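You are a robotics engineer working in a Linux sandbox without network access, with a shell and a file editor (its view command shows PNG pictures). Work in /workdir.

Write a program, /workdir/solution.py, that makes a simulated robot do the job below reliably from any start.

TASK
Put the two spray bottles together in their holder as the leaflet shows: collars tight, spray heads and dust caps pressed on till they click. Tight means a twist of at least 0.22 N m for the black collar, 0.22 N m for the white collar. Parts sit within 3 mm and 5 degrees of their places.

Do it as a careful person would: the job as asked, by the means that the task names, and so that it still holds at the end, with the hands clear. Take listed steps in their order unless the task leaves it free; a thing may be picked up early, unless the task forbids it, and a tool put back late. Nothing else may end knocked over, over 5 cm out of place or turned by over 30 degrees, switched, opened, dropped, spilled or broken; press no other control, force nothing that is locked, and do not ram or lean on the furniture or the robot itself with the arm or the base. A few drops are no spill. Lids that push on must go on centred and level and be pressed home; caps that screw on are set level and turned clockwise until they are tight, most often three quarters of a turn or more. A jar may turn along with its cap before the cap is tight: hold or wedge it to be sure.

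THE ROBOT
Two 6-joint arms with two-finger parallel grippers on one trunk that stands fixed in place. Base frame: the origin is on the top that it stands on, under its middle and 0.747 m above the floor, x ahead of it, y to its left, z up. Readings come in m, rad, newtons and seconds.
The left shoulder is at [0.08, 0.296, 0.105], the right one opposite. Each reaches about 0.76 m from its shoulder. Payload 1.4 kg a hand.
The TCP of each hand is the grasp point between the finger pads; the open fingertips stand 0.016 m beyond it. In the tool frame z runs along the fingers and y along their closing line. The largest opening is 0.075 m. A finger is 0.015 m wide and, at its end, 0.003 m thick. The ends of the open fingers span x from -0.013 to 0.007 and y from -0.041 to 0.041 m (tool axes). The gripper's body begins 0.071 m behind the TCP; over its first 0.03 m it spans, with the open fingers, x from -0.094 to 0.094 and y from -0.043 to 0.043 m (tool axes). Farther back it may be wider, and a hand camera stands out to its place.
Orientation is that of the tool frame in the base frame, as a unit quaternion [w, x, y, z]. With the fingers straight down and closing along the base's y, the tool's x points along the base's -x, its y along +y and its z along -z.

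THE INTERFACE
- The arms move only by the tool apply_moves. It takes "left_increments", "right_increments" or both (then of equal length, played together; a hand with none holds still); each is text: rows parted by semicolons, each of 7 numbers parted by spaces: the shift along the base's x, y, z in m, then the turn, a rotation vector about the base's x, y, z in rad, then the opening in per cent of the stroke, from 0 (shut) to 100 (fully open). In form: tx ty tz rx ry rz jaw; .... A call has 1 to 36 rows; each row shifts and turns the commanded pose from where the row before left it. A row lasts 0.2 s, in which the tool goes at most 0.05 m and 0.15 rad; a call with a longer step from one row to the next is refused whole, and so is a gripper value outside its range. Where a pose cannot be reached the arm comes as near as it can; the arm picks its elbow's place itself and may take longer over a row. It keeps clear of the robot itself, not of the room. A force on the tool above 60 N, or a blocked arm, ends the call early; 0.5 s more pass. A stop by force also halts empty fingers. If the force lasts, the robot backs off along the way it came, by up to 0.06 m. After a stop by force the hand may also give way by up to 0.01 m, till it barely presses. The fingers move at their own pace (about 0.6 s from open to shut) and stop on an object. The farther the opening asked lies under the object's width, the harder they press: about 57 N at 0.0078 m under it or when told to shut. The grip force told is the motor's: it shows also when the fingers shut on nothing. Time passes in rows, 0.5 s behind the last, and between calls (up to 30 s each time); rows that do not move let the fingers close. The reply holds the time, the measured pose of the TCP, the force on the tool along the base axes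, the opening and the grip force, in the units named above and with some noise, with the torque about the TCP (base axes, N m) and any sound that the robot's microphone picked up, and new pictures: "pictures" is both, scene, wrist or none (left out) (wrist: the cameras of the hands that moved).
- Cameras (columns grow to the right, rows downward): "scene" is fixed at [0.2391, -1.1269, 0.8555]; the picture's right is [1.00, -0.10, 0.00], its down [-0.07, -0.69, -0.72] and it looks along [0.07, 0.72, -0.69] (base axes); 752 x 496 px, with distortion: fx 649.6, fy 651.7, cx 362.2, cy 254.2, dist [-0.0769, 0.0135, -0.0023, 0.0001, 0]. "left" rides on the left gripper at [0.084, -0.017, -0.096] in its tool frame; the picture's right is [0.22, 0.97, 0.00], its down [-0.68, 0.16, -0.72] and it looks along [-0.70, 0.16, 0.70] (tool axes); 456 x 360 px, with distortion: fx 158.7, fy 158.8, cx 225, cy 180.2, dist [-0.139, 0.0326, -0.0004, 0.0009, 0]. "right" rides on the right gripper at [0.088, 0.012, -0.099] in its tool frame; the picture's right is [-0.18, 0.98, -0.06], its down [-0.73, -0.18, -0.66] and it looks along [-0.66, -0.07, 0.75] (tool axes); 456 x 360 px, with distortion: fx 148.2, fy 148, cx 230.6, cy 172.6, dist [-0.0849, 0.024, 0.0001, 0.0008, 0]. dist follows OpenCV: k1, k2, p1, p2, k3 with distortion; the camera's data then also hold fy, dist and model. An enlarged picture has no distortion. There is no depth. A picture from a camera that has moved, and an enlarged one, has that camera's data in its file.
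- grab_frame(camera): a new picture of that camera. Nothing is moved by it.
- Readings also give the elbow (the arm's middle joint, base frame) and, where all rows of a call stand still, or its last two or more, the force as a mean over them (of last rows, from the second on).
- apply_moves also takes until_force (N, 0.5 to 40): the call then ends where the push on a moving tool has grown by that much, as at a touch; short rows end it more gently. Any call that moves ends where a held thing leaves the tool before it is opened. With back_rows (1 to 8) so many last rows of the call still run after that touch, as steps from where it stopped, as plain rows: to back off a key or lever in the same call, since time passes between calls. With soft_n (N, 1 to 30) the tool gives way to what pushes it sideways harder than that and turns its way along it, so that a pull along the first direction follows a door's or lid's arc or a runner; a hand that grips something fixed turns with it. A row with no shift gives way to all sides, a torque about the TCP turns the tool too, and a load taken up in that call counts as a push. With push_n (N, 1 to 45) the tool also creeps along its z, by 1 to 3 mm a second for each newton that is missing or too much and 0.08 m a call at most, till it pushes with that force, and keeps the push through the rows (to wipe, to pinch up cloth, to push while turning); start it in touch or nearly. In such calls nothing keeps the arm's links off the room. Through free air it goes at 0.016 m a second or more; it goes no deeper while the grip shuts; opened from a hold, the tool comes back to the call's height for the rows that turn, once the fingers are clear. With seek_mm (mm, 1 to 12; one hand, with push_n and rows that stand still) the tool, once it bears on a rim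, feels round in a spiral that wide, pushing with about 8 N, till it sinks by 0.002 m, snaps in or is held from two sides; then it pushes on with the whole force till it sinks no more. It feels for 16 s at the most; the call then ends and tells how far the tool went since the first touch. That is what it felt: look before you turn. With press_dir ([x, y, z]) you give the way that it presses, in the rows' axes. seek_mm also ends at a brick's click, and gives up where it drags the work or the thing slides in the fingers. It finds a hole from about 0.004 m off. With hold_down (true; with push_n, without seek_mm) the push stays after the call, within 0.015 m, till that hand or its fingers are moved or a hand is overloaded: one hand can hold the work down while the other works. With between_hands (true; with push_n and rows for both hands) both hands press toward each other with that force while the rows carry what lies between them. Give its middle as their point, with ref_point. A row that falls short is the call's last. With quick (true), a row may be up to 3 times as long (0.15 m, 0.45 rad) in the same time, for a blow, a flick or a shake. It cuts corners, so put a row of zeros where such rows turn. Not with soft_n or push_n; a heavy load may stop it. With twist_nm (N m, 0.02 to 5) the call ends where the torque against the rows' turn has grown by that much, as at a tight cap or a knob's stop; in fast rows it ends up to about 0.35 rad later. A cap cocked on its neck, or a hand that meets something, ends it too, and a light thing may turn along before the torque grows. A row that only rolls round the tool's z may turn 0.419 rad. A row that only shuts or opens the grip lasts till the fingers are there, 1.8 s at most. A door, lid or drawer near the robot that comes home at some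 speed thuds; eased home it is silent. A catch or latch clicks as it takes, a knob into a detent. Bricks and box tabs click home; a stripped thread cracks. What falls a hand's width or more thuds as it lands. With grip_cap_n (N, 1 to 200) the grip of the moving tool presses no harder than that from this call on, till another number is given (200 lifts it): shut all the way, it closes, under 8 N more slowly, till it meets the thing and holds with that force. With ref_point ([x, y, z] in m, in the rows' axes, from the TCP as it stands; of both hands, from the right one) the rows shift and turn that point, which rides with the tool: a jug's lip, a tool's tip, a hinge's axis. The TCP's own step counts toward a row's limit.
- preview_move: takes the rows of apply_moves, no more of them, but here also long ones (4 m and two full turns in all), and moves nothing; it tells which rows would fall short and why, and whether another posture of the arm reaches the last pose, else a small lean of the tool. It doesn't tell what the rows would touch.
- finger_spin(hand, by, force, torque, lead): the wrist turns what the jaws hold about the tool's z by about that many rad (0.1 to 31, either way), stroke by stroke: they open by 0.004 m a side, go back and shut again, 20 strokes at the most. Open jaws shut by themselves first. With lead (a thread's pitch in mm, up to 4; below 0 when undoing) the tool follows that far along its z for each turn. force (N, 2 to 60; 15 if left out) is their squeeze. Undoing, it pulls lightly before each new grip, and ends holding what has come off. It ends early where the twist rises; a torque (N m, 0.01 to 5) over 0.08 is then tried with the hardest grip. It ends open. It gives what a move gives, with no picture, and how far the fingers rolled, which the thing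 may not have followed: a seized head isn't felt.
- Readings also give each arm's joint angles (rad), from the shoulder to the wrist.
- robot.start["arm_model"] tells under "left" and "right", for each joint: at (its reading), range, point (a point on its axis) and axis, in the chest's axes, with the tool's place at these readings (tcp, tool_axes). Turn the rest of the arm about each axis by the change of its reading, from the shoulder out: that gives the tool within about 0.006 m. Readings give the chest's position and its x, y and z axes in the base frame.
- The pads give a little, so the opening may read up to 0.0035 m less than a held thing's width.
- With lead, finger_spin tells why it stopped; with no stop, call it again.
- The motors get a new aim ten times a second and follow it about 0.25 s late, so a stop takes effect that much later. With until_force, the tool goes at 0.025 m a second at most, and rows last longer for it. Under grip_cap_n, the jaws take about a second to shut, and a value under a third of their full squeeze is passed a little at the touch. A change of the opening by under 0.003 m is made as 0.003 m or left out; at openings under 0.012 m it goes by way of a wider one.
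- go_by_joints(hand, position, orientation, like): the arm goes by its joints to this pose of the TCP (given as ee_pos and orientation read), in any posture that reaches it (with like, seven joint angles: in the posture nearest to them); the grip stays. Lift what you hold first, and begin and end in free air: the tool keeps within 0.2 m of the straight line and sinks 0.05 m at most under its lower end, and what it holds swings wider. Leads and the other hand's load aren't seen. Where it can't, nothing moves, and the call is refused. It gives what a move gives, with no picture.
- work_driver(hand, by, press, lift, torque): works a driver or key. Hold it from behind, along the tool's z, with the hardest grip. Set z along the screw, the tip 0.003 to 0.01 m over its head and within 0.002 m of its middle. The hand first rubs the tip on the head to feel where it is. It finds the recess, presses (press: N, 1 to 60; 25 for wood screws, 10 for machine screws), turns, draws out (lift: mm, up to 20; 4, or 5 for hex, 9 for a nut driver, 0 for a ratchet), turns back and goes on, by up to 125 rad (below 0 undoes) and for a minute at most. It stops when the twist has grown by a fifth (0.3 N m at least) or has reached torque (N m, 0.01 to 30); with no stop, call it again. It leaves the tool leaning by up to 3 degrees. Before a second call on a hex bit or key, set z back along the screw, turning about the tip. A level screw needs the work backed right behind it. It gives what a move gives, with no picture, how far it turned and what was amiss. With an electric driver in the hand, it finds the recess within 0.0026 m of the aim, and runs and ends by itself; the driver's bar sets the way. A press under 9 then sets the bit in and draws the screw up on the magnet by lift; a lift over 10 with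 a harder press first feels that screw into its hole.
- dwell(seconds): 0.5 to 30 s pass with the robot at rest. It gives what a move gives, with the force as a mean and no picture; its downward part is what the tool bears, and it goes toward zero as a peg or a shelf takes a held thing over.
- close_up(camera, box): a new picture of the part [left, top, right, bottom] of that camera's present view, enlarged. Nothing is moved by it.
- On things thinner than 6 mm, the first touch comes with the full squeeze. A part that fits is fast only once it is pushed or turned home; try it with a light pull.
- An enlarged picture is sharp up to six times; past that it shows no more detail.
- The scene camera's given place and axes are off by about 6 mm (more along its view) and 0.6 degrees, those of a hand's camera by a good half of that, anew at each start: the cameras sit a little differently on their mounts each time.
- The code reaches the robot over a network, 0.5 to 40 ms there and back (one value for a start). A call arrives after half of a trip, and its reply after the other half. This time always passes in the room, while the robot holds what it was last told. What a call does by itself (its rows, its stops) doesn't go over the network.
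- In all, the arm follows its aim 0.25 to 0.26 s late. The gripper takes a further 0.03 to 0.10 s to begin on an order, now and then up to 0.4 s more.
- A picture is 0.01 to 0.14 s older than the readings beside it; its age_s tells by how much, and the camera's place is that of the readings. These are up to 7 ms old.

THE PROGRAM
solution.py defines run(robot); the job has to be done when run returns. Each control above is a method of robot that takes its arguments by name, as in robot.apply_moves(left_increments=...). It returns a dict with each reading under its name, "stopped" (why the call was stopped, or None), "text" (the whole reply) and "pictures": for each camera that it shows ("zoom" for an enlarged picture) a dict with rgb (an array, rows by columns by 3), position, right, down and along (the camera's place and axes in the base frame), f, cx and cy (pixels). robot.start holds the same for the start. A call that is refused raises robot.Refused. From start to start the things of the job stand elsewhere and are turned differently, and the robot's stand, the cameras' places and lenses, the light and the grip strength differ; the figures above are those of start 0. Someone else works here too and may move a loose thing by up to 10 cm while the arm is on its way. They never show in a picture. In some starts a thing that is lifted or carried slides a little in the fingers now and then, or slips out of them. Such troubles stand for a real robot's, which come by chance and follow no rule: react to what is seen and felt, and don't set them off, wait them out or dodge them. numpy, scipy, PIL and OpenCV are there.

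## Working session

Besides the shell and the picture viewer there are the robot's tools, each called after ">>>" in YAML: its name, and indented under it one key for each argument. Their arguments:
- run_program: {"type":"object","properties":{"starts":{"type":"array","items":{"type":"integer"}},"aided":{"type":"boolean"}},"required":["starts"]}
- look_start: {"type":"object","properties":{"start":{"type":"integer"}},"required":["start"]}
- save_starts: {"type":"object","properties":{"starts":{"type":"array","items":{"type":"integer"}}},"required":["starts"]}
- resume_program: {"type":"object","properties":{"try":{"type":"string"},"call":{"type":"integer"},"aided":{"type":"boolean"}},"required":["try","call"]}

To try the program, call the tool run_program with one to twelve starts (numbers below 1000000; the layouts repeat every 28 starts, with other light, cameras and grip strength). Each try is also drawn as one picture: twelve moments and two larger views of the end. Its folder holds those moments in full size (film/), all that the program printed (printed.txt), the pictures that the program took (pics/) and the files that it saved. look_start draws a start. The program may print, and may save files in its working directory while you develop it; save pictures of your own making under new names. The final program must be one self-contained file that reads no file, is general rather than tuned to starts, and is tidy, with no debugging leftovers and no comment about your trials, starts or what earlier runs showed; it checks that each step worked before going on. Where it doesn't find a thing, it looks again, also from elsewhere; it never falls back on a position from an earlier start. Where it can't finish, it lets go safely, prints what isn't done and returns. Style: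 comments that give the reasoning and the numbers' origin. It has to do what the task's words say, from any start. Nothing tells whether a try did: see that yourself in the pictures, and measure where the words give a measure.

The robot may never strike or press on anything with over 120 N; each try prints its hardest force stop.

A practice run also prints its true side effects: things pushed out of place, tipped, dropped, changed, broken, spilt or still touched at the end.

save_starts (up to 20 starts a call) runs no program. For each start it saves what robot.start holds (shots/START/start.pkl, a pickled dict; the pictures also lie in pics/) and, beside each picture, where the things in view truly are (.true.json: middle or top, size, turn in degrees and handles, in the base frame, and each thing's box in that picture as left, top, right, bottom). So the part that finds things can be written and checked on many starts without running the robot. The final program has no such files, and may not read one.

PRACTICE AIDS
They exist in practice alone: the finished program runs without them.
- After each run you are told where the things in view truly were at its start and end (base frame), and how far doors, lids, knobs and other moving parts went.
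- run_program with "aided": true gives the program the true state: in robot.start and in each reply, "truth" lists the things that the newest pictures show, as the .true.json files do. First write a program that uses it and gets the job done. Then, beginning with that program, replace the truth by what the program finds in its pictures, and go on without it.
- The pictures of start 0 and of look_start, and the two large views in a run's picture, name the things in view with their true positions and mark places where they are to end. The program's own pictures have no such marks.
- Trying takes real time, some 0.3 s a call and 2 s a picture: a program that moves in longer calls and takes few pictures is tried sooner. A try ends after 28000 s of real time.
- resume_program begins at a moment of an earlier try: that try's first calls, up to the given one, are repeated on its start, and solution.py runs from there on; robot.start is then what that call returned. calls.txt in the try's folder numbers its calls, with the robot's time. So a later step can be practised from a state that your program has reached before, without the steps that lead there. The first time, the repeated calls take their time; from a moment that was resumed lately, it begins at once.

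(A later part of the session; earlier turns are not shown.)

View /tmp/m.png

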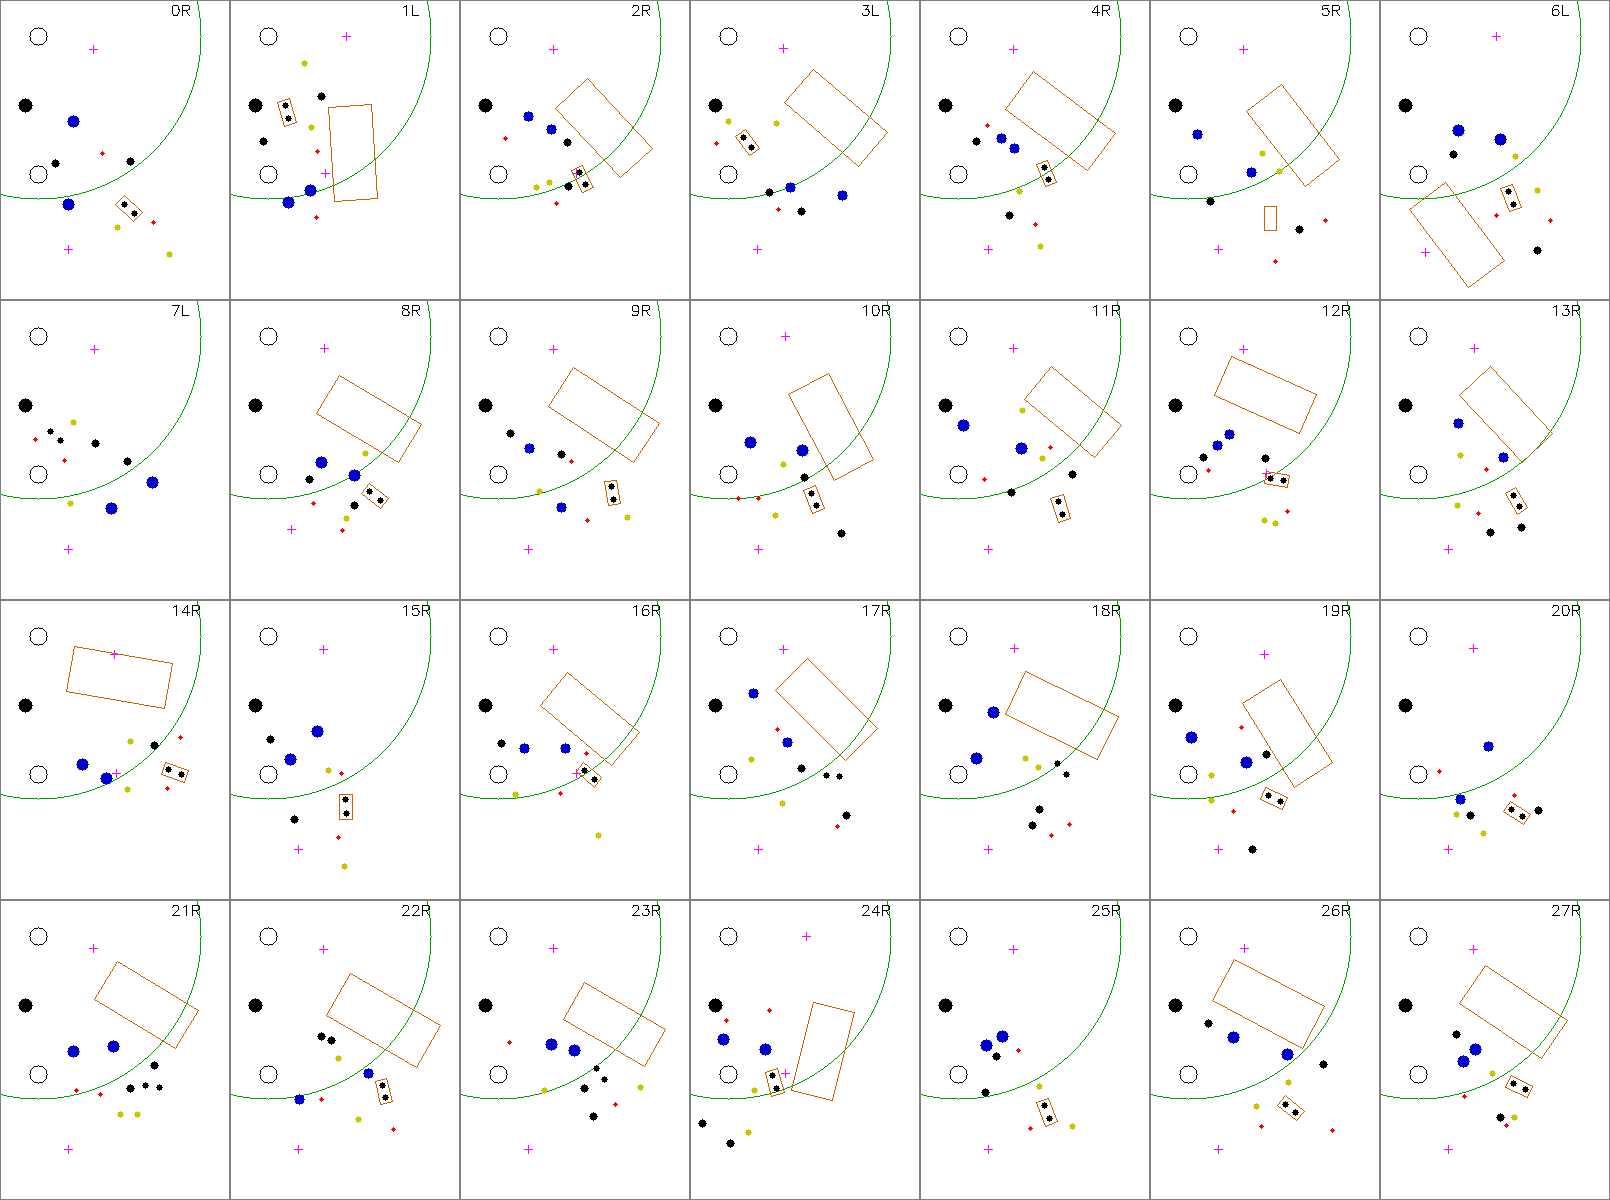

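```bash
cd /workdir && wc -l src/* exp/phys.py tools/* && cat src/10_geometry.py src/20_kinematics.py
```

```text
  104 src/10_geometry.py
   82 src/20_kinematics.py
  239 src/30_shapes.py
  182 src/40_fitting.py
   83 src/50_calibration.py
  122 src/60_hand.py
  124 src/70_planner.py
   97 src/80_job.py
  130 exp/phys.py
   10 tools/build.py
   57 tools/dev.py
    6 tools/lib.py
   13 tools/mont.py
    3 tools/p.sh
   21 tools/viz.py
    3 tools/x.sh
 1276 total
import math
import numpy as np
import cv2
from scipy import ndimage
from scipy.optimize import least_squares
from scipy.spatial import ConvexHull
from scipy.spatial.transform import Rotation

MM = 0.001
DEG = math.pi / 180
UP = np.array([0.0, 0.0, 1.0])


# ---------------------------------------------------------------------------------------------
# Geometry. A pose is a 4 x 4 matrix; most helpers also take stacks of them.
# ---------------------------------------------------------------------------------------------

def norm(v):
    return np.linalg.norm(v, axis=-1)


def unit(v):
    v = np.asarray(v, float)
    return v / np.maximum(norm(v), 1e-12)[..., None]


def rot(vector):
    return Rotation.from_rotvec(vector).as_matrix()


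def rotvec(matrix):
    return Rotation.from_matrix(matrix).as_rotvec()


def about(axis, angle):
    """Rotation matrices about the x (0), y (1) or z (2) axis."""
    angle = np.asarray(angle, float)
    R = np.zeros(angle.shape + (3, 3))
    i, j = (axis + 1) % 3, (axis + 2) % 3
    R[..., axis, axis] = 1
    R[..., i, i] = R[..., j, j] = np.cos(angle)
    R[..., j, i] = np.sin(angle)
    R[..., i, j] = -R[..., j, i]
    return R


def pose(R, p):
    R, p = np.asarray(R, float), np.asarray(p, float)
    T = np.zeros(np.broadcast_shapes(R.shape[:-2], p.shape[:-1]) + (4, 4))
    T[..., :3, :3], T[..., :3, 3], T[..., 3, 3] = R, p, 1
    return T


def inverse(T):
    R = np.swapaxes(T[..., :3, :3], -1, -2)
    return pose(R, -(R @ T[..., :3, 3:])[..., 0])


def carry(T, points):
    """Points given in the frame T, expressed in the frame that T is given in."""
    points = np.asarray(points, float)
    if points.ndim == 1:
        return T[..., :3, :3] @ points + T[..., :3, 3]
    return points @ np.swapaxes(T[..., :3, :3], -1, -2) + T[..., None, :3, 3]


def shifted(T, by):
    return pose(T[..., :3, :3], T[..., :3, 3] + by)


def nudged(T, step):
    """T shifted by step[:3] and turned about its own origin by step[3:6], both in outer axes."""
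    return pose(rot(step[3:6]) @ T[:3, :3], T[:3, 3] + step[:3])


def between(A, B):
    """The step for which nudged(A, step) is B."""
    turn = rotvec(B[..., :3, :3] @ np.swapaxes(A[..., :3, :3], -1, -2))
    return np.concatenate([B[..., :3, 3] - A[..., :3, 3], turn], -1)


def swing(a, b):
    """The shortest rotation vector that takes direction a to direction b."""
    normal = np.cross(a, b)
    return unit(normal) * math.atan2(norm(normal), np.dot(a, b))


def angle_between(a, b):
    return math.atan2(norm(np.cross(a, b)), np.dot(a, b))


def heading(angle):
    angle = np.asarray(angle, float)
    return np.stack([np.cos(angle), np.sin(angle), np.zeros_like(angle)], -1)


def wrap(angle):
    return (angle + math.pi) % (2 * math.pi) - math.pi


def upright(p, yaw=0.0):
    return pose(about(2, yaw), p)


# ---------------------------------------------------------------------------------------------
# The arm's links. The lengths are the distances between the joint axes of robot.start["arm_model"].
# ---------------------------------------------------------------------------------------------

SHOULDER = np.array([0.02, 0.0, 0.105])
UPPER_ARM = 0.264
FOREARM = np.array([0.245, 0.0, 0.06])
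WRIST_DROP = 0.074
WRIST_TO_TCP = np.array([0.044, 0.0, 0.1663])
FINGERS_DOWN = np.diag([-1.0, 1.0, -1.0])
REAL_JOINTS = [0, 1, 3, 4, 5, 6]    # the third of the seven readings is a joint that this arm lacks


class Links:
    """Kinematics of one arm. Angles count as on the right arm; three of the left arm's are mirrored."""

    def __init__(self, model):
        self.foot = np.array([model["point"][0][0], model["point"][0][1], 0.0])
        mirrored = model["axis"][0][2] < 0
        self.sign = np.array([-1, 1, 1, 1, -1, -1]) if mirrored else np.ones(6)
        self.zero = np.array([0, 0, 0, 0, math.pi if mirrored else 0, 0])
        ends = self.from_readings(np.array(model["range"]).T)
        self.low, self.high = ends.min(0), ends.max(0)

    def from_readings(self, angles):
        return np.asarray(angles)[..., REAL_JOINTS] * self.sign + self.zero

    def frames(self, q):
        """Poses of the turret, upper arm, forearm, wrist link, roll motor and tool."""
        q = np.asarray(q, float)
        R1 = about(2, q[..., 0])
        R2 = R1 @ about(1, q[..., 1])
        R3 = R2 @ about(1, q[..., 2] - math.pi / 2)
        R4 = R3 @ about(1, q[..., 3] - math.pi / 2)
        R5 = R4 @ about(0, math.pi / 2 - q[..., 4])
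        R6 = R5 @ about(2, -q[..., 5]) @ FINGERS_DOWN
        shoulder = self.foot + R1 @ SHOULDER
        elbow = shoulder + R2[..., 2] * UPPER_ARM
        knuckle = elbow + R3 @ FOREARM
        wrist = knuckle - R4[..., 2] * WRIST_DROP
        return [pose(R1, self.foot), pose(R2, shoulder), pose(R3, elbow), pose(R4, knuckle),
                pose(R5, wrist), pose(R6, wrist + R6 @ WRIST_TO_TCP)]

    def tool(self, q):
        return self.frames(q)[-1]

    def joints(self, T):
        """The elbow-up joint angles for tool poses; NaN where the arm is too short."""
        R = T[..., :3, :3]
        wrist = T[..., :3, 3] - R @ WRIST_TO_TCP - self.foot
        q1 = np.arctan2(wrist[..., 1], wrist[..., 0])
        M = about(2, -q1) @ R @ FINGERS_DOWN
        pitch = np.arctan2(M[..., 0, 2], M[..., 2, 2])
        q5 = math.pi / 2 + np.arcsin(np.clip(M[..., 1, 2], -1, 1))
        q6 = np.arctan2(-M[..., 1, 0], M[..., 1, 1])
        out = norm(wrist[..., :2]) + WRIST_DROP * np.sin(pitch) - SHOULDER[0]
        up = wrist[..., 2] + WRIST_DROP * np.cos(pitch) - SHOULDER[2]
        span, fore = np.hypot(out, up), norm(FOREARM)
        with np.errstate(invalid="ignore"):
            bend = np.arccos((span ** 2 - UPPER_ARM ** 2 - fore ** 2) / (2 * UPPER_ARM * fore))
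        q2 = np.arctan2(out, up) - np.arctan2(fore * np.sin(bend), UPPER_ARM + fore * np.cos(bend))
        q3 = bend + math.atan2(FOREARM[2], FOREARM[0])
        return np.stack([q1, q2, q3, pitch + math.pi - q2 - q3, q5, q6], -1)

    def gravity(self, q):
        """The torque of the links' weight about each joint (N m), from rough masses for such an arm."""
        F = self.frames(q)
        masses = [(1, 1.5, [0, 0, 0.13]), (2, 1.0, [0.12, 0, 0.055]), (3, 0.47, [0.05, 0, -0.06]),
                  (4, 0.4, [0, 0, -0.035]), (5, 0.6, [-0.044, 0, -0.08])]
        torque = np.zeros(np.shape(q))
        for joint in range(1, 5):
            axis = -F[4][..., :3, 0] if joint == 4 else F[joint][..., :3, 1]
            for link, mass, centre in masses[joint - 1:]:
                lever = carry(F[link], centre) - F[joint][..., :3, 3]
                torque[..., joint] += 9.81 * mass * (lever[..., 0] * axis[..., 1] - lever[..., 1] * axis[..., 0])
        return torque

    def slack(self, q):
        """How far the joint nearest to an end is from it (rad); negative where out of reach."""
        return np.nan_to_num(np.minimum(q - self.low, self.high - q), nan=-9.0).min(-1)
```

```bash
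cd /workdir && cat src/30_shapes.py src/40_fitting.py
```

```text
# ---------------------------------------------------------------------------------------------
# Shapes. Each tells which of its edges an eye sees, and has convex hulls that hide other things.
# ---------------------------------------------------------------------------------------------

def hull(points):
    """The planes (normal, offset) of the points' convex hull."""
    return np.unique(ConvexHull(points).equations.round(6), axis=0)


def moved_hull(planes, T, grow=0.0):
    """The planes of a hull after the pose T (which may also scale), pushed outward by grow."""
    scale = norm(T[:3, 0])
    normals = planes[:, :3] @ T[:3, :3].T / scale
    return np.column_stack([normals, planes[:, 3] * scale - normals @ T[:3, 3] - grow])


def hidden(points, eye, hulls):
    """Which of the points have one of the hulls between them and the eye."""
    result = np.zeros(len(points), bool)
    for planes in hulls:
        at_eye = planes[:, :3] @ eye + planes[:, 3]
        slope = points @ planes[:, :3].T + planes[:, 3] - at_eye
        slope[np.abs(slope) < 1e-12] = 1e-12
        crossing = -at_eye / slope
        enter = np.where(slope < 0, crossing, 0).max(1)
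        leave = np.where(slope > 0, crossing, 1).min(1)
        result |= np.maximum(enter, 0) < np.minimum(leave, 1)
    return result


def outside(beyond):
    """Signed distance from a box, given how far a point lies beyond each of its pairs of faces."""
    return norm(np.maximum(beyond, 0)) + np.minimum(beyond.max(-1), 0)


def box_distance(points, length, width, low, high):
    return outside(np.abs(points - UP * (low + high) / 2) - [length / 2, width / 2, (high - low) / 2])


def rod_distance(points, a, b):
    along = np.clip(((points - a) * (b - a)).sum(-1) / ((b - a) ** 2).sum(-1), 0, 1)
    return norm(points - a - along[..., None] * (b - a))


def box_corners(x, y, z):
    return np.array([[a, b, c] for a in x for b in y for c in z], float)


def circle(centre, radius, spacing):
    around = np.linspace(0, 2 * math.pi, max(12, int(2 * math.pi * radius / spacing)), endpoint=False)
    return centre + radius * heading(around), heading(around + math.pi / 2)


def stretch(a, b, spacing):
    count = max(1, round(norm(b - a) / spacing))
    return a + np.outer((np.arange(count) + 0.5) / count, b - a), np.tile(unit(b - a), (count, 1))


class Turned:
    """A part that is round about its z axis, which points up once the part is in its place.

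    profile: (radius, z, shows as a ring) in mm, anticlockwise round the material.
    drums: (radius, from z, to z) in mm, cylinders that together enclose the part.
    """

    def __init__(self, scale, profile, drums, spacing):
        profile = np.array(profile, float)
        self.profile, self.rings = profile[:, :2] * MM * scale, profile[:, 2] > 0
        self.drums, self.spacing = np.array(drums) * MM * scale, spacing * MM
        self.radius = self.profile[:, 0].max()
        self.bottom, self.top = self.profile[:, 1].min(), self.profile[:, 1].max()
        self.middle = UP * (self.bottom + self.top) / 2
        rim = heading(np.arange(16) * math.pi / 8)
        pieces = [np.vstack([rim * r + UP * low, rim * r + UP * high]) for r, low, high in self.drums]
        self.hulls, self.corners = [hull(p) for p in pieces], np.vstack(pieces)
        # The section in 0.1 mm cells, shrunk by two so that a grazing ray does not count as blocked.
        half = (self.profile - [0, self.bottom]) / (0.1 * MM)
        width = int(half[:, 0].max()) + 4
        cells = np.zeros((int(half[:, 1].max()) + 8, 2 * width + 1), np.uint8)
        for side in (1, -1):
            cv2.fillPoly(cells, [np.round(half * [side, 1] + [width, 4]).astype(np.int32)], 1)
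        self.section = cv2.erode(cells, np.ones((5, 5), np.uint8))[:, width:] > 0

    def distance(self, points):
        r, low, high = self.drums.T
        z = points[..., 2:]
        return outside(np.stack([norm(points[..., :2])[..., None] - r, np.maximum(low - z, z - high)], -1)).min(-1)

    def balls(self):
        """Spheres (x, y, z, radius) that stand in for the part while it is carried."""
        found = []
        for r, low, high in self.drums:
            for z in np.linspace(low, high, 2 + int((high - low) / 0.02)):
                found += [[*(r * heading(a) + UP * z), 0] for a in np.arange(6) * math.pi / 3]
        return np.array(found)

    def blocks_itself(self, points, eye):
        steps = np.linspace(0.08, 1, 60) ** 2 * math.hypot(2 * self.radius, self.top - self.bottom)
        probes = points[:, None] + unit(eye - points)[:, None] * steps[:, None]
        rows = np.clip((probes[..., 2] - self.bottom) / (0.1 * MM) + 4.5, 0, self.section.shape[0] - 1)
        columns = np.minimum(norm(probes[..., :2]) / (0.1 * MM) + 0.5, self.section.shape[1] - 1)
        return self.section[rows.astype(int), columns.astype(int)].any(1)

    def edges(self, eye):
        found = []
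        faces = np.diff(self.profile, axis=0)[:, ::-1] * [1, -1]    # outward normals as (radial, z)
        for (r, z), ring, pair in zip(self.profile[1:], self.rings[1:], zip(faces, faces[1:])):
            points, tangents = circle(UP * z, r, self.spacing)
            # A soft bend of the profile shows only where one side of it faces the eye and one does not.
            towards = np.column_stack([points[:, :2] @ eye[:2] / r - r, np.full(len(points), eye[2] - z)])
            shows = ring | ((towards @ pair[0]) * (towards @ pair[1]) < 0)
            found.append((points[shows], tangents[shows]))
        bearing, away = math.atan2(eye[1], eye[0]), max(math.hypot(eye[0], eye[1]), 1e-9)
        for (r0, z0), (r1, z1) in zip(self.profile, self.profile[1:]):
            if z1 - z0 < 0.5 * MM:
                continue
            # The outline of a cone: the two straight lines on it whose normal is square to the ray.
            cosine = (r0 + (eye[2] - z0) * (r1 - r0) / (z1 - z0)) / away
            if abs(cosine) < 1:
                for side in heading(bearing + np.array([1, -1]) * math.acos(cosine)):
                    a, b = side * r0 + UP * z0, side * r1 + UP * z1
                    found.append(stretch(a, b, self.spacing / max(norm(np.cross(unit(b - a), unit(eye - a))), 0.1)))
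        points, tangents = (np.vstack(column) for column in zip(*found))
        seen = ~self.blocks_itself(points, eye)
        return points[seen], tangents[seen]


class Blocks:
    """Boxes (length, width, from z, to z, edge radius) on one axis, and circles (x, y, z, radius), in mm."""

    def __init__(self, scale, boxes, circles, spacing):
        self.boxes, self.spacing = np.array(boxes) * MM * scale, spacing * MM
        pieces = [box_corners((-l / 2, l / 2), (-w / 2, w / 2), (low, high)) for l, w, low, high, _ in self.boxes]
        self.hulls, self.corners = [hull(p) for p in pieces], np.vstack(pieces)
        self.cores = [moved_hull(h, np.eye(4), -0.1 * MM - box[4]) for h, box in zip(self.hulls, self.boxes)]
        self.top = self.corners[:, 2].max()
        self.middle = UP * self.top / 2
        self.sharp, self.rounded = [circle(c[:3], c[3], self.spacing / 2) for c in np.array(circles) * MM * scale], []
        for corners, rounding in zip(pieces, self.boxes[:, 4]):
            outward = np.sign(corners - corners.mean(0))
            core = corners - rounding * outward
            for i, j in [(i, i + bit) for bit in (1, 2, 4) for i in range(8) if not i & bit]:
                if rounding:
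                    self.rounded.append((*stretch(core[i], core[j], self.spacing), outward[i] + outward[j], rounding))
                elif outward[j, 2] > 0 or corners[i, 2] == 0:    # wood standing on wood shows no line
                    self.sharp.append(stretch(core[i], core[j], self.spacing))

    def distance(self, points):
        return np.min([box_distance(points, *box[:4]) for box in self.boxes], 0)

    def edges(self, eye):
        found = list(self.sharp)
        for points, tangents, outward, rounding in self.rounded:
            # A rounded edge shows only where the ray grazes it.
            normals = unit(np.cross(tangents, eye - points))
            normals *= np.sign(normals @ outward)[:, None]
            grazed = (normals * outward > -1e-9).all(1)
            found.append(((points + rounding * normals)[grazed], tangents[grazed]))
        points, tangents = (np.vstack(column) for column in zip(*found))
        seen = ~hidden(points, eye, self.cores)
        return points[seen], tangents[seen]


class Fingers:
    """The two wedge-shaped fingers in the tool frame, at a given opening."""

    # Cross sections from the tip back: z, x from and to, y from and to (outward from the opening), mm.
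    SECTIONS = [(14.2, -5.5, 7.0, -0.35, 2.0), (-13.6, -29.8, 7.5, 0.45, 6.7), (-45, -54, 6.7, 1.9, 20)]
    middle = np.zeros(3)

    def __init__(self, opening, sections=None):
        self.hulls, self.lines = [], []
        for side in (1, -1):
            cuts = [(box_corners(s[1:3], s[3:5] + opening / 2, s[:1]) * [1, side, 1])[[0, 1, 3, 2]]
                    for s in np.array(self.SECTIONS if sections is None else sections) * MM]
            self.hulls += [hull(np.vstack(pair)) for pair in zip(cuts, cuts[1:])]
            self.lines += [(a, b) for near, far in zip(cuts, cuts[1:]) for a, b in zip(near, far)]
            self.lines += list(zip(cuts[0], np.roll(cuts[0], 1, 0)))

    def edges(self, eye):
        """Only the outline: the faces are all the same dark grey."""
        points, tangents = (np.vstack(c) for c in zip(*[stretch(a, b, MM) for a, b in self.lines]))
        beyond = eye + 3 * (points - eye)
        aside = 0.3 * MM * unit(np.cross(tangents, points - eye))
        seen = hidden(beyond + aside, eye, self.hulls) != hidden(beyond - aside, eye, self.hulls)
        return points[seen], tangents[seen]


def make_shapes(scale):
    """The kit, as measured in enlarged pictures. All its pieces vary in size by one common factor."""
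    return {
        "holder": Blocks(scale, [(163, 95.9, 0, 7.5, 1.7), (126.8, 61.6, 7.5, 24.6, 0)],
                         [(x, 0, 24.6, 22.65) for x in (-32.7, 32.7)]
                         + [(x, y, 7.6, 3.75) for x in (-71.1, 71.1) for y in (-37.45, 37.45)], 4),
        "rack": Blocks(scale, [(106, 54.1, 0, 88.9, 0)], [], 3),
        "bottle": Turned(scale, [(0, 0, 0), (21.3, 0, 1), (22, 1.8, 0), (22, 58, 0), (21.7, 61, 0), (21, 64, 0),
                                 (20.1, 66.6, 0), (18.8, 69, 0), (17, 71.1, 0), (14.5, 73, 0), (10.2, 76, 0),
                                 (10.2, 90.8, 1), (7.05, 90.8, 1), (7.05, 5, 0), (0, 5, 0)],
                         [(22, 0, 68), (17.5, 68, 75), (10.3, 75, 90.8)], 1.5),
        # The pump's origin is the underside of its flange, which rests on the rack or the bottle.
        "pump": Turned(scale, [(0, -82, 0), (2, -82, 1), (2, -21, 0), (5.8, -21, 1), (5.8, 0, 0), (9.85, 0, 0),
                               (9.85, 1.1, 1), (6, 1.1, 0), (6, 13.7, 1), (5.2, 14.7, 0), (2.93, 14.7, 1),
                               (2.93, 22.8, 1), (0, 22.8, 0)],
                       [(2, -82, -23), (5.3, -23, 0), (9.9, 0, 1.2), (6, 1.2, 14.7), (3, 14.7, 23)], 0.8),
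        "collar": Turned(scale, [(10.8, 13, 0), (10.8, 0, 1), (14, 0, 1), (14, 14.6, 1), (10.55, 14.6, 0),
                                 (10.55, 20, 1), (6.56, 20, 1), (6.56, 13, 0), (10.8, 13, 0)],
                         [(14.1, 0, 14.6), (10.6, 14.6, 20.2)], 1),
        "head": Turned(scale, [(0, 0, 0), (7.2, 0, 1), (7.2, 13.25, 1), (6.27, 14.35, 1), (0, 14.35, 0)],
                       [(7.2, 0, 14.4)], 0.7),
        "cap": Turned(scale, [(0, 0, 0), (12.55, 0, 1), (12.55, 32.65, 0), (11.4, 33.9, 1), (0, 33.9, 0)],
                      [(12.6, 0, 33.9)], 1),
    }


class Thing:
    """Something on the table; pose is None while it is not known where it is."""

    def __init__(self, name, kind, shape, place=None):
        self.name, self.kind, self.shape, self.pose = name, kind, shape, place

    @property
    def middle(self):
        return carry(self.pose, self.shape.middle)


class Tent:
    """The folded leaflet: a triangular prism whose ridge runs along x."""

    def __init__(self, width, depth, height):
        self.corners = np.array([[x, y, z] for x in (-width / 2, width / 2)
                                 for y, z in ((-depth / 2, 0), (depth / 2, 0), (0, height))])
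        self.hulls, self.middle = [hull(self.corners)], UP * height / 2
        self.bounds = (width, depth, 0, height)

    def distance(self, points):
        planes = self.hulls[0]
        return np.maximum((points @ planes[:, :3].T + planes[:, 3]).max(-1), box_distance(points, *self.bounds))


# ---------------------------------------------------------------------------------------------
# Pictures, and fitting shapes to the edges in them.
# ---------------------------------------------------------------------------------------------

def sample(image, pixels):
    """The image at sub-pixel places (any leading shape), with the channels last."""
    flat = np.asarray(pixels, np.float32).reshape(-1, 2)
    rows = np.concatenate([flat, np.zeros((1024 - len(flat) % 1024, 2), np.float32)]).reshape(-1, 1024, 2)
    values = cv2.remap(image, rows, None, cv2.INTER_LINEAR, borderMode=cv2.BORDER_REPLICATE)
    values = values.reshape(rows.shape[0] * 1024, -1)
    return values[:len(flat)].reshape(np.shape(pixels)[:-1] + values.shape[1:])


class Picture:
    def __init__(self, data):
        self.rgb = np.asarray(data["rgb"])
        self.size = np.array(self.rgb.shape[1::-1])
        self.focal = np.array([data["f"], data.get("fy", data["f"])])
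        self.centre = np.array([data["cx"], data["cy"]])
        self.lens = data.get("dist")
        axes = np.array([data["right"], data["down"], data["along"]]).T
        self.told = pose(Rotation.from_matrix(axes).as_matrix(), data["position"])
        self.smooth = cv2.GaussianBlur(self.rgb.astype(np.float32), (0, 0), 0.8)
        self.fields = {}

    def project(self, points):
        """Pixels of points given in the camera's frame (right, down, along)."""
        flat = points[..., :2] / np.maximum(points[..., 2:], 1e-3)
        if self.lens is not None:
            k1, k2, p1, p2, k3 = self.lens
            x, y = flat[..., :1], flat[..., 1:]
            rr = np.minimum(x * x + y * y, 25)
            flat = flat * (1 + rr * (k1 + rr * (k2 + rr * k3))) + np.concatenate(
                [2 * p1 * x * y + p2 * (rr + 2 * x * x), p1 * (rr + 2 * y * y) + 2 * p2 * x * y], -1)
        return flat * self.focal + self.centre

    def rays(self, pixels):
        flat = (np.asarray(pixels, float) - self.centre) / self.focal
        if self.lens is not None:
            flat = cv2.undistortPoints(flat.reshape(-1, 1, 2), np.eye(3), np.asarray(self.lens, float)).reshape(flat.shape)
        return unit(np.concatenate([flat, np.ones_like(flat[..., :1])], -1))

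    def holds(self, pixels, border=3):
        return ((pixels >= border) & (pixels <= self.size - 1 - border)).all(-1)

    def field(self, blur):
        """Per pixel (cos, sin) of twice the edge normal's angle, fading to 0 where there is no edge.

        It tells which way an edge runs whatever its contrast, so it serves for black, white and
        clear parts in any light.
        """
        if blur not in self.fields:
            image = cv2.GaussianBlur(np.sqrt(self.rgb.astype(np.float32) + 8), (0, 0), blur)
            gx, gy = cv2.Scharr(image, -1, 1, 0, scale=1 / 32), cv2.Scharr(image, -1, 0, 1, scale=1 / 32)
            xx, yy, xy = (gx * gx).sum(2), (gy * gy).sum(2), (gx * gy).sum(2)
            grain = 12 * np.percentile((xx + yy)[::3, ::3], 35) + (0.1 / blur) ** 2
            self.fields[blur] = np.dstack([xx - yy, 2 * xy]) / (xx + yy + np.float32(grain))[..., None]
        return self.fields[blur]


class Outline:
    """The edge points of a shape that one picture can show, with the shape at pose T in the camera."""

    def __init__(self, picture, shape, T, blockers=()):
        self.picture = picture
        points, tangents = shape.edges(np.linalg.solve(T[:3, :3], -T[:3, 3]))
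        placed = carry(T, points)
        seen = (placed[:, 2] > 0.02) & picture.holds(picture.project(placed))
        seen &= ~hidden(placed, np.zeros(3), blockers)
        self.points, self.tangents = points[seen], tangents[seen]
        self.share = seen.sum() / max(len(seen), 1)

    def pixels(self, T):
        return self.picture.project(carry(T, self.points))

    def normals(self, T):
        along = unit(self.picture.project(carry(T, self.points + 0.1 * MM * self.tangents)) - self.pixels(T))
        return np.column_stack([-along[:, 1], along[:, 0]])

    def doubled(self, T):
        x, y = self.normals(T).T
        return np.column_stack([x * x - y * y, 2 * x * y])

    def agreement(self, T):
        """Per point, from -1 to 1: how well the picture has an edge there that runs the same way."""
        return (sample(self.picture.field(1.0), self.pixels(T)) * self.doubled(T)).sum(1)

    def slide(self, T, reach, step):
        """Mean agreement for all shifts of up to reach pixels, on a grid of step pixels."""
        count = int(reach / step) + 1
        field = cv2.blur(self.picture.field(1.0 if step < 3 else 1.5), (step | 1, step | 1))[::step, ::step]
        field = np.pad(field, ((count + 1, count + 1), (count + 1, count + 1), (0, 0)))
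        cells = np.round(self.pixels(T) / step).astype(int) + 1
        low, high = cells.min(0), cells.max(0) + 1
        stencil = np.zeros((high[1] - low[1], high[0] - low[0], 2), np.float32)
        np.add.at(stencil, (cells[:, 1] - low[1], cells[:, 0] - low[0]), self.doubled(T))
        window = field[low[1]:high[1] + 2 * count, low[0]:high[0] + 2 * count]
        shifts = np.arange(-count, count + 1) * step
        return cv2.matchTemplate(window, stencil, cv2.TM_CCORR) / len(cells), np.dstack(np.meshgrid(shifts, shifts))

    def crossings(self, T, reach):
        """Along each point's normal: where edges cross it (pixels) and how clear they are (0 to 1)."""
        pixels, normals = self.pixels(T), self.normals(T)
        offsets = np.arange(-reach - 1, reach + 1.01, 0.5)
        line = pixels[:, None] + offsets[:, None] * normals[:, None]
        beside = (normals[:, ::-1] * [1.5, -1.5])[:, None]
        colours = sum(sample(self.picture.smooth, line + k * beside) for k in (-1, 0, 1))
        slope = norm(colours[:, 2:] - colours[:, :-2])
        before, here, after = slope[:, :-2], slope[:, 1:-1], slope[:, 2:]
        peak = (here > before) & (here >= after)
        places = offsets[2:-2] + 0.25 * (after - before) / np.maximum(2 * here - before - after, 1e-6) * peak
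        runs = (sample(self.picture.field(1.0), line[:, 2:-2]) * self.doubled(T)[:, None]).sum(-1)
        # A ripple on the flank of a strong edge (sharpening leaves those) is not an edge of its own.
        leading = here / np.maximum(ndimage.maximum_filter1d(here, 13, axis=1), 1e-6)
        return places, peak * np.clip(runs, 0, 1) ** 2 * np.sqrt(leading)


class Fit:
    """Least-squares fit of parameters x so that shapes lie on the edges of their pictures.

    views: (picture, shape, blockers in that camera's frame); place(x): each shape's pose in its camera.
    The prior is 0 +- spread. reaches: how far (pixels) edges are sought in each round.
    """

    def __init__(self, views, place, spread, start=None, reaches=(7, 4, 2.5)):
        spread = np.asarray(spread, float)
        self.x = np.zeros(len(spread)) if start is None else np.array(start, float)
        self.score, self.share, self.information = 0.0, 0.0, np.zeros((len(spread),) * 2)
        for reach in reaches:
            self.outlines = [Outline(picture, shape, T, blockers)
                             for (picture, shape, blockers), T in zip(views, place(self.x))]
            if sum(len(o.points) for o in self.outlines) < 12:
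                self.score = 0.0
                break
            self.round(place, spread, reach)
            self.share = max(o.share for o in self.outlines)
        self.poses = place(self.x)
        self.surprise = norm(self.x / spread)

    def round(self, place, spread, reach):
        def pixels(x):
            return np.vstack([o.pixels(T) for o, T in zip(self.outlines, place(x))])

        pairs = list(zip(self.outlines, place(self.x)))
        normals, here = np.vstack([o.normals(T) for o, T in pairs]), pixels(self.x)
        places, clarity = (np.vstack(c) for c in zip(*[o.crossings(T, reach) for o, T in pairs]))
        J = np.column_stack([((pixels(self.x + step) - here) * normals).sum(1) for step in np.diag(spread) * 1e-3]) * 1e3
        rows, step = np.arange(len(J)), np.zeros(len(spread))
        for width in np.geomspace(0.6 * reach, max(0.25 * reach, 0.8), 6):
            gap = places - (J @ step)[:, None]
            trust = clarity * np.exp(-0.5 * (gap / width) ** 2)
            best = trust.argmax(1)
            # Neighbouring points err together, so each counts as if it were 2 pixels uncertain.
            weight = trust[rows, best] / 2.0 ** 2
            normal = J.T @ (J * weight[:, None])
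            step = np.linalg.solve(normal + np.eye(len(spread)), J.T @ (weight * places[rows, best]) - self.x / spread)
        self.x = self.x + step * spread
        self.information = normal / np.outer(spread, spread)
        self.support = trust[rows, best]
        self.score = self.support.mean()


def likely_places(picture, shape, T, blockers, reach, count=3, variants=(np.eye(4),)):
    """Poses near T (up to reach m across the view) at which the shape's outline suits the picture."""
    found = []
    for variant in variants:
        tried = T @ variant
        outline = Outline(picture, shape, tried, blockers)
        if len(outline.points) < 12:
            continue
        middle = carry(tried, shape.middle)
        span = min(reach * picture.focal[0] * norm(middle) / middle[2] ** 2, picture.size[0] / 2)
        step = int(np.clip(np.ptp(outline.pixels(tried), axis=0).max() / 70, 1, 4))
        scores, shifts = outline.slide(tried, span, step)
        scores = scores * (1 - 0.25 * (norm(shifts) / span) ** 2)
        peaks = np.argwhere(scores == ndimage.maximum_filter(scores, 7))
        for row, column in sorted(peaks, key=lambda p: -scores[p[0], p[1]])[:count]:
            ray = picture.rays(picture.project(middle) + shifts[row, column])
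            found.append((scores[row, column], shifted(tried, ray * middle[2] / ray[2] - middle)))
    return [place for _, place in sorted(found, key=lambda f: -f[0])[:count]]
```

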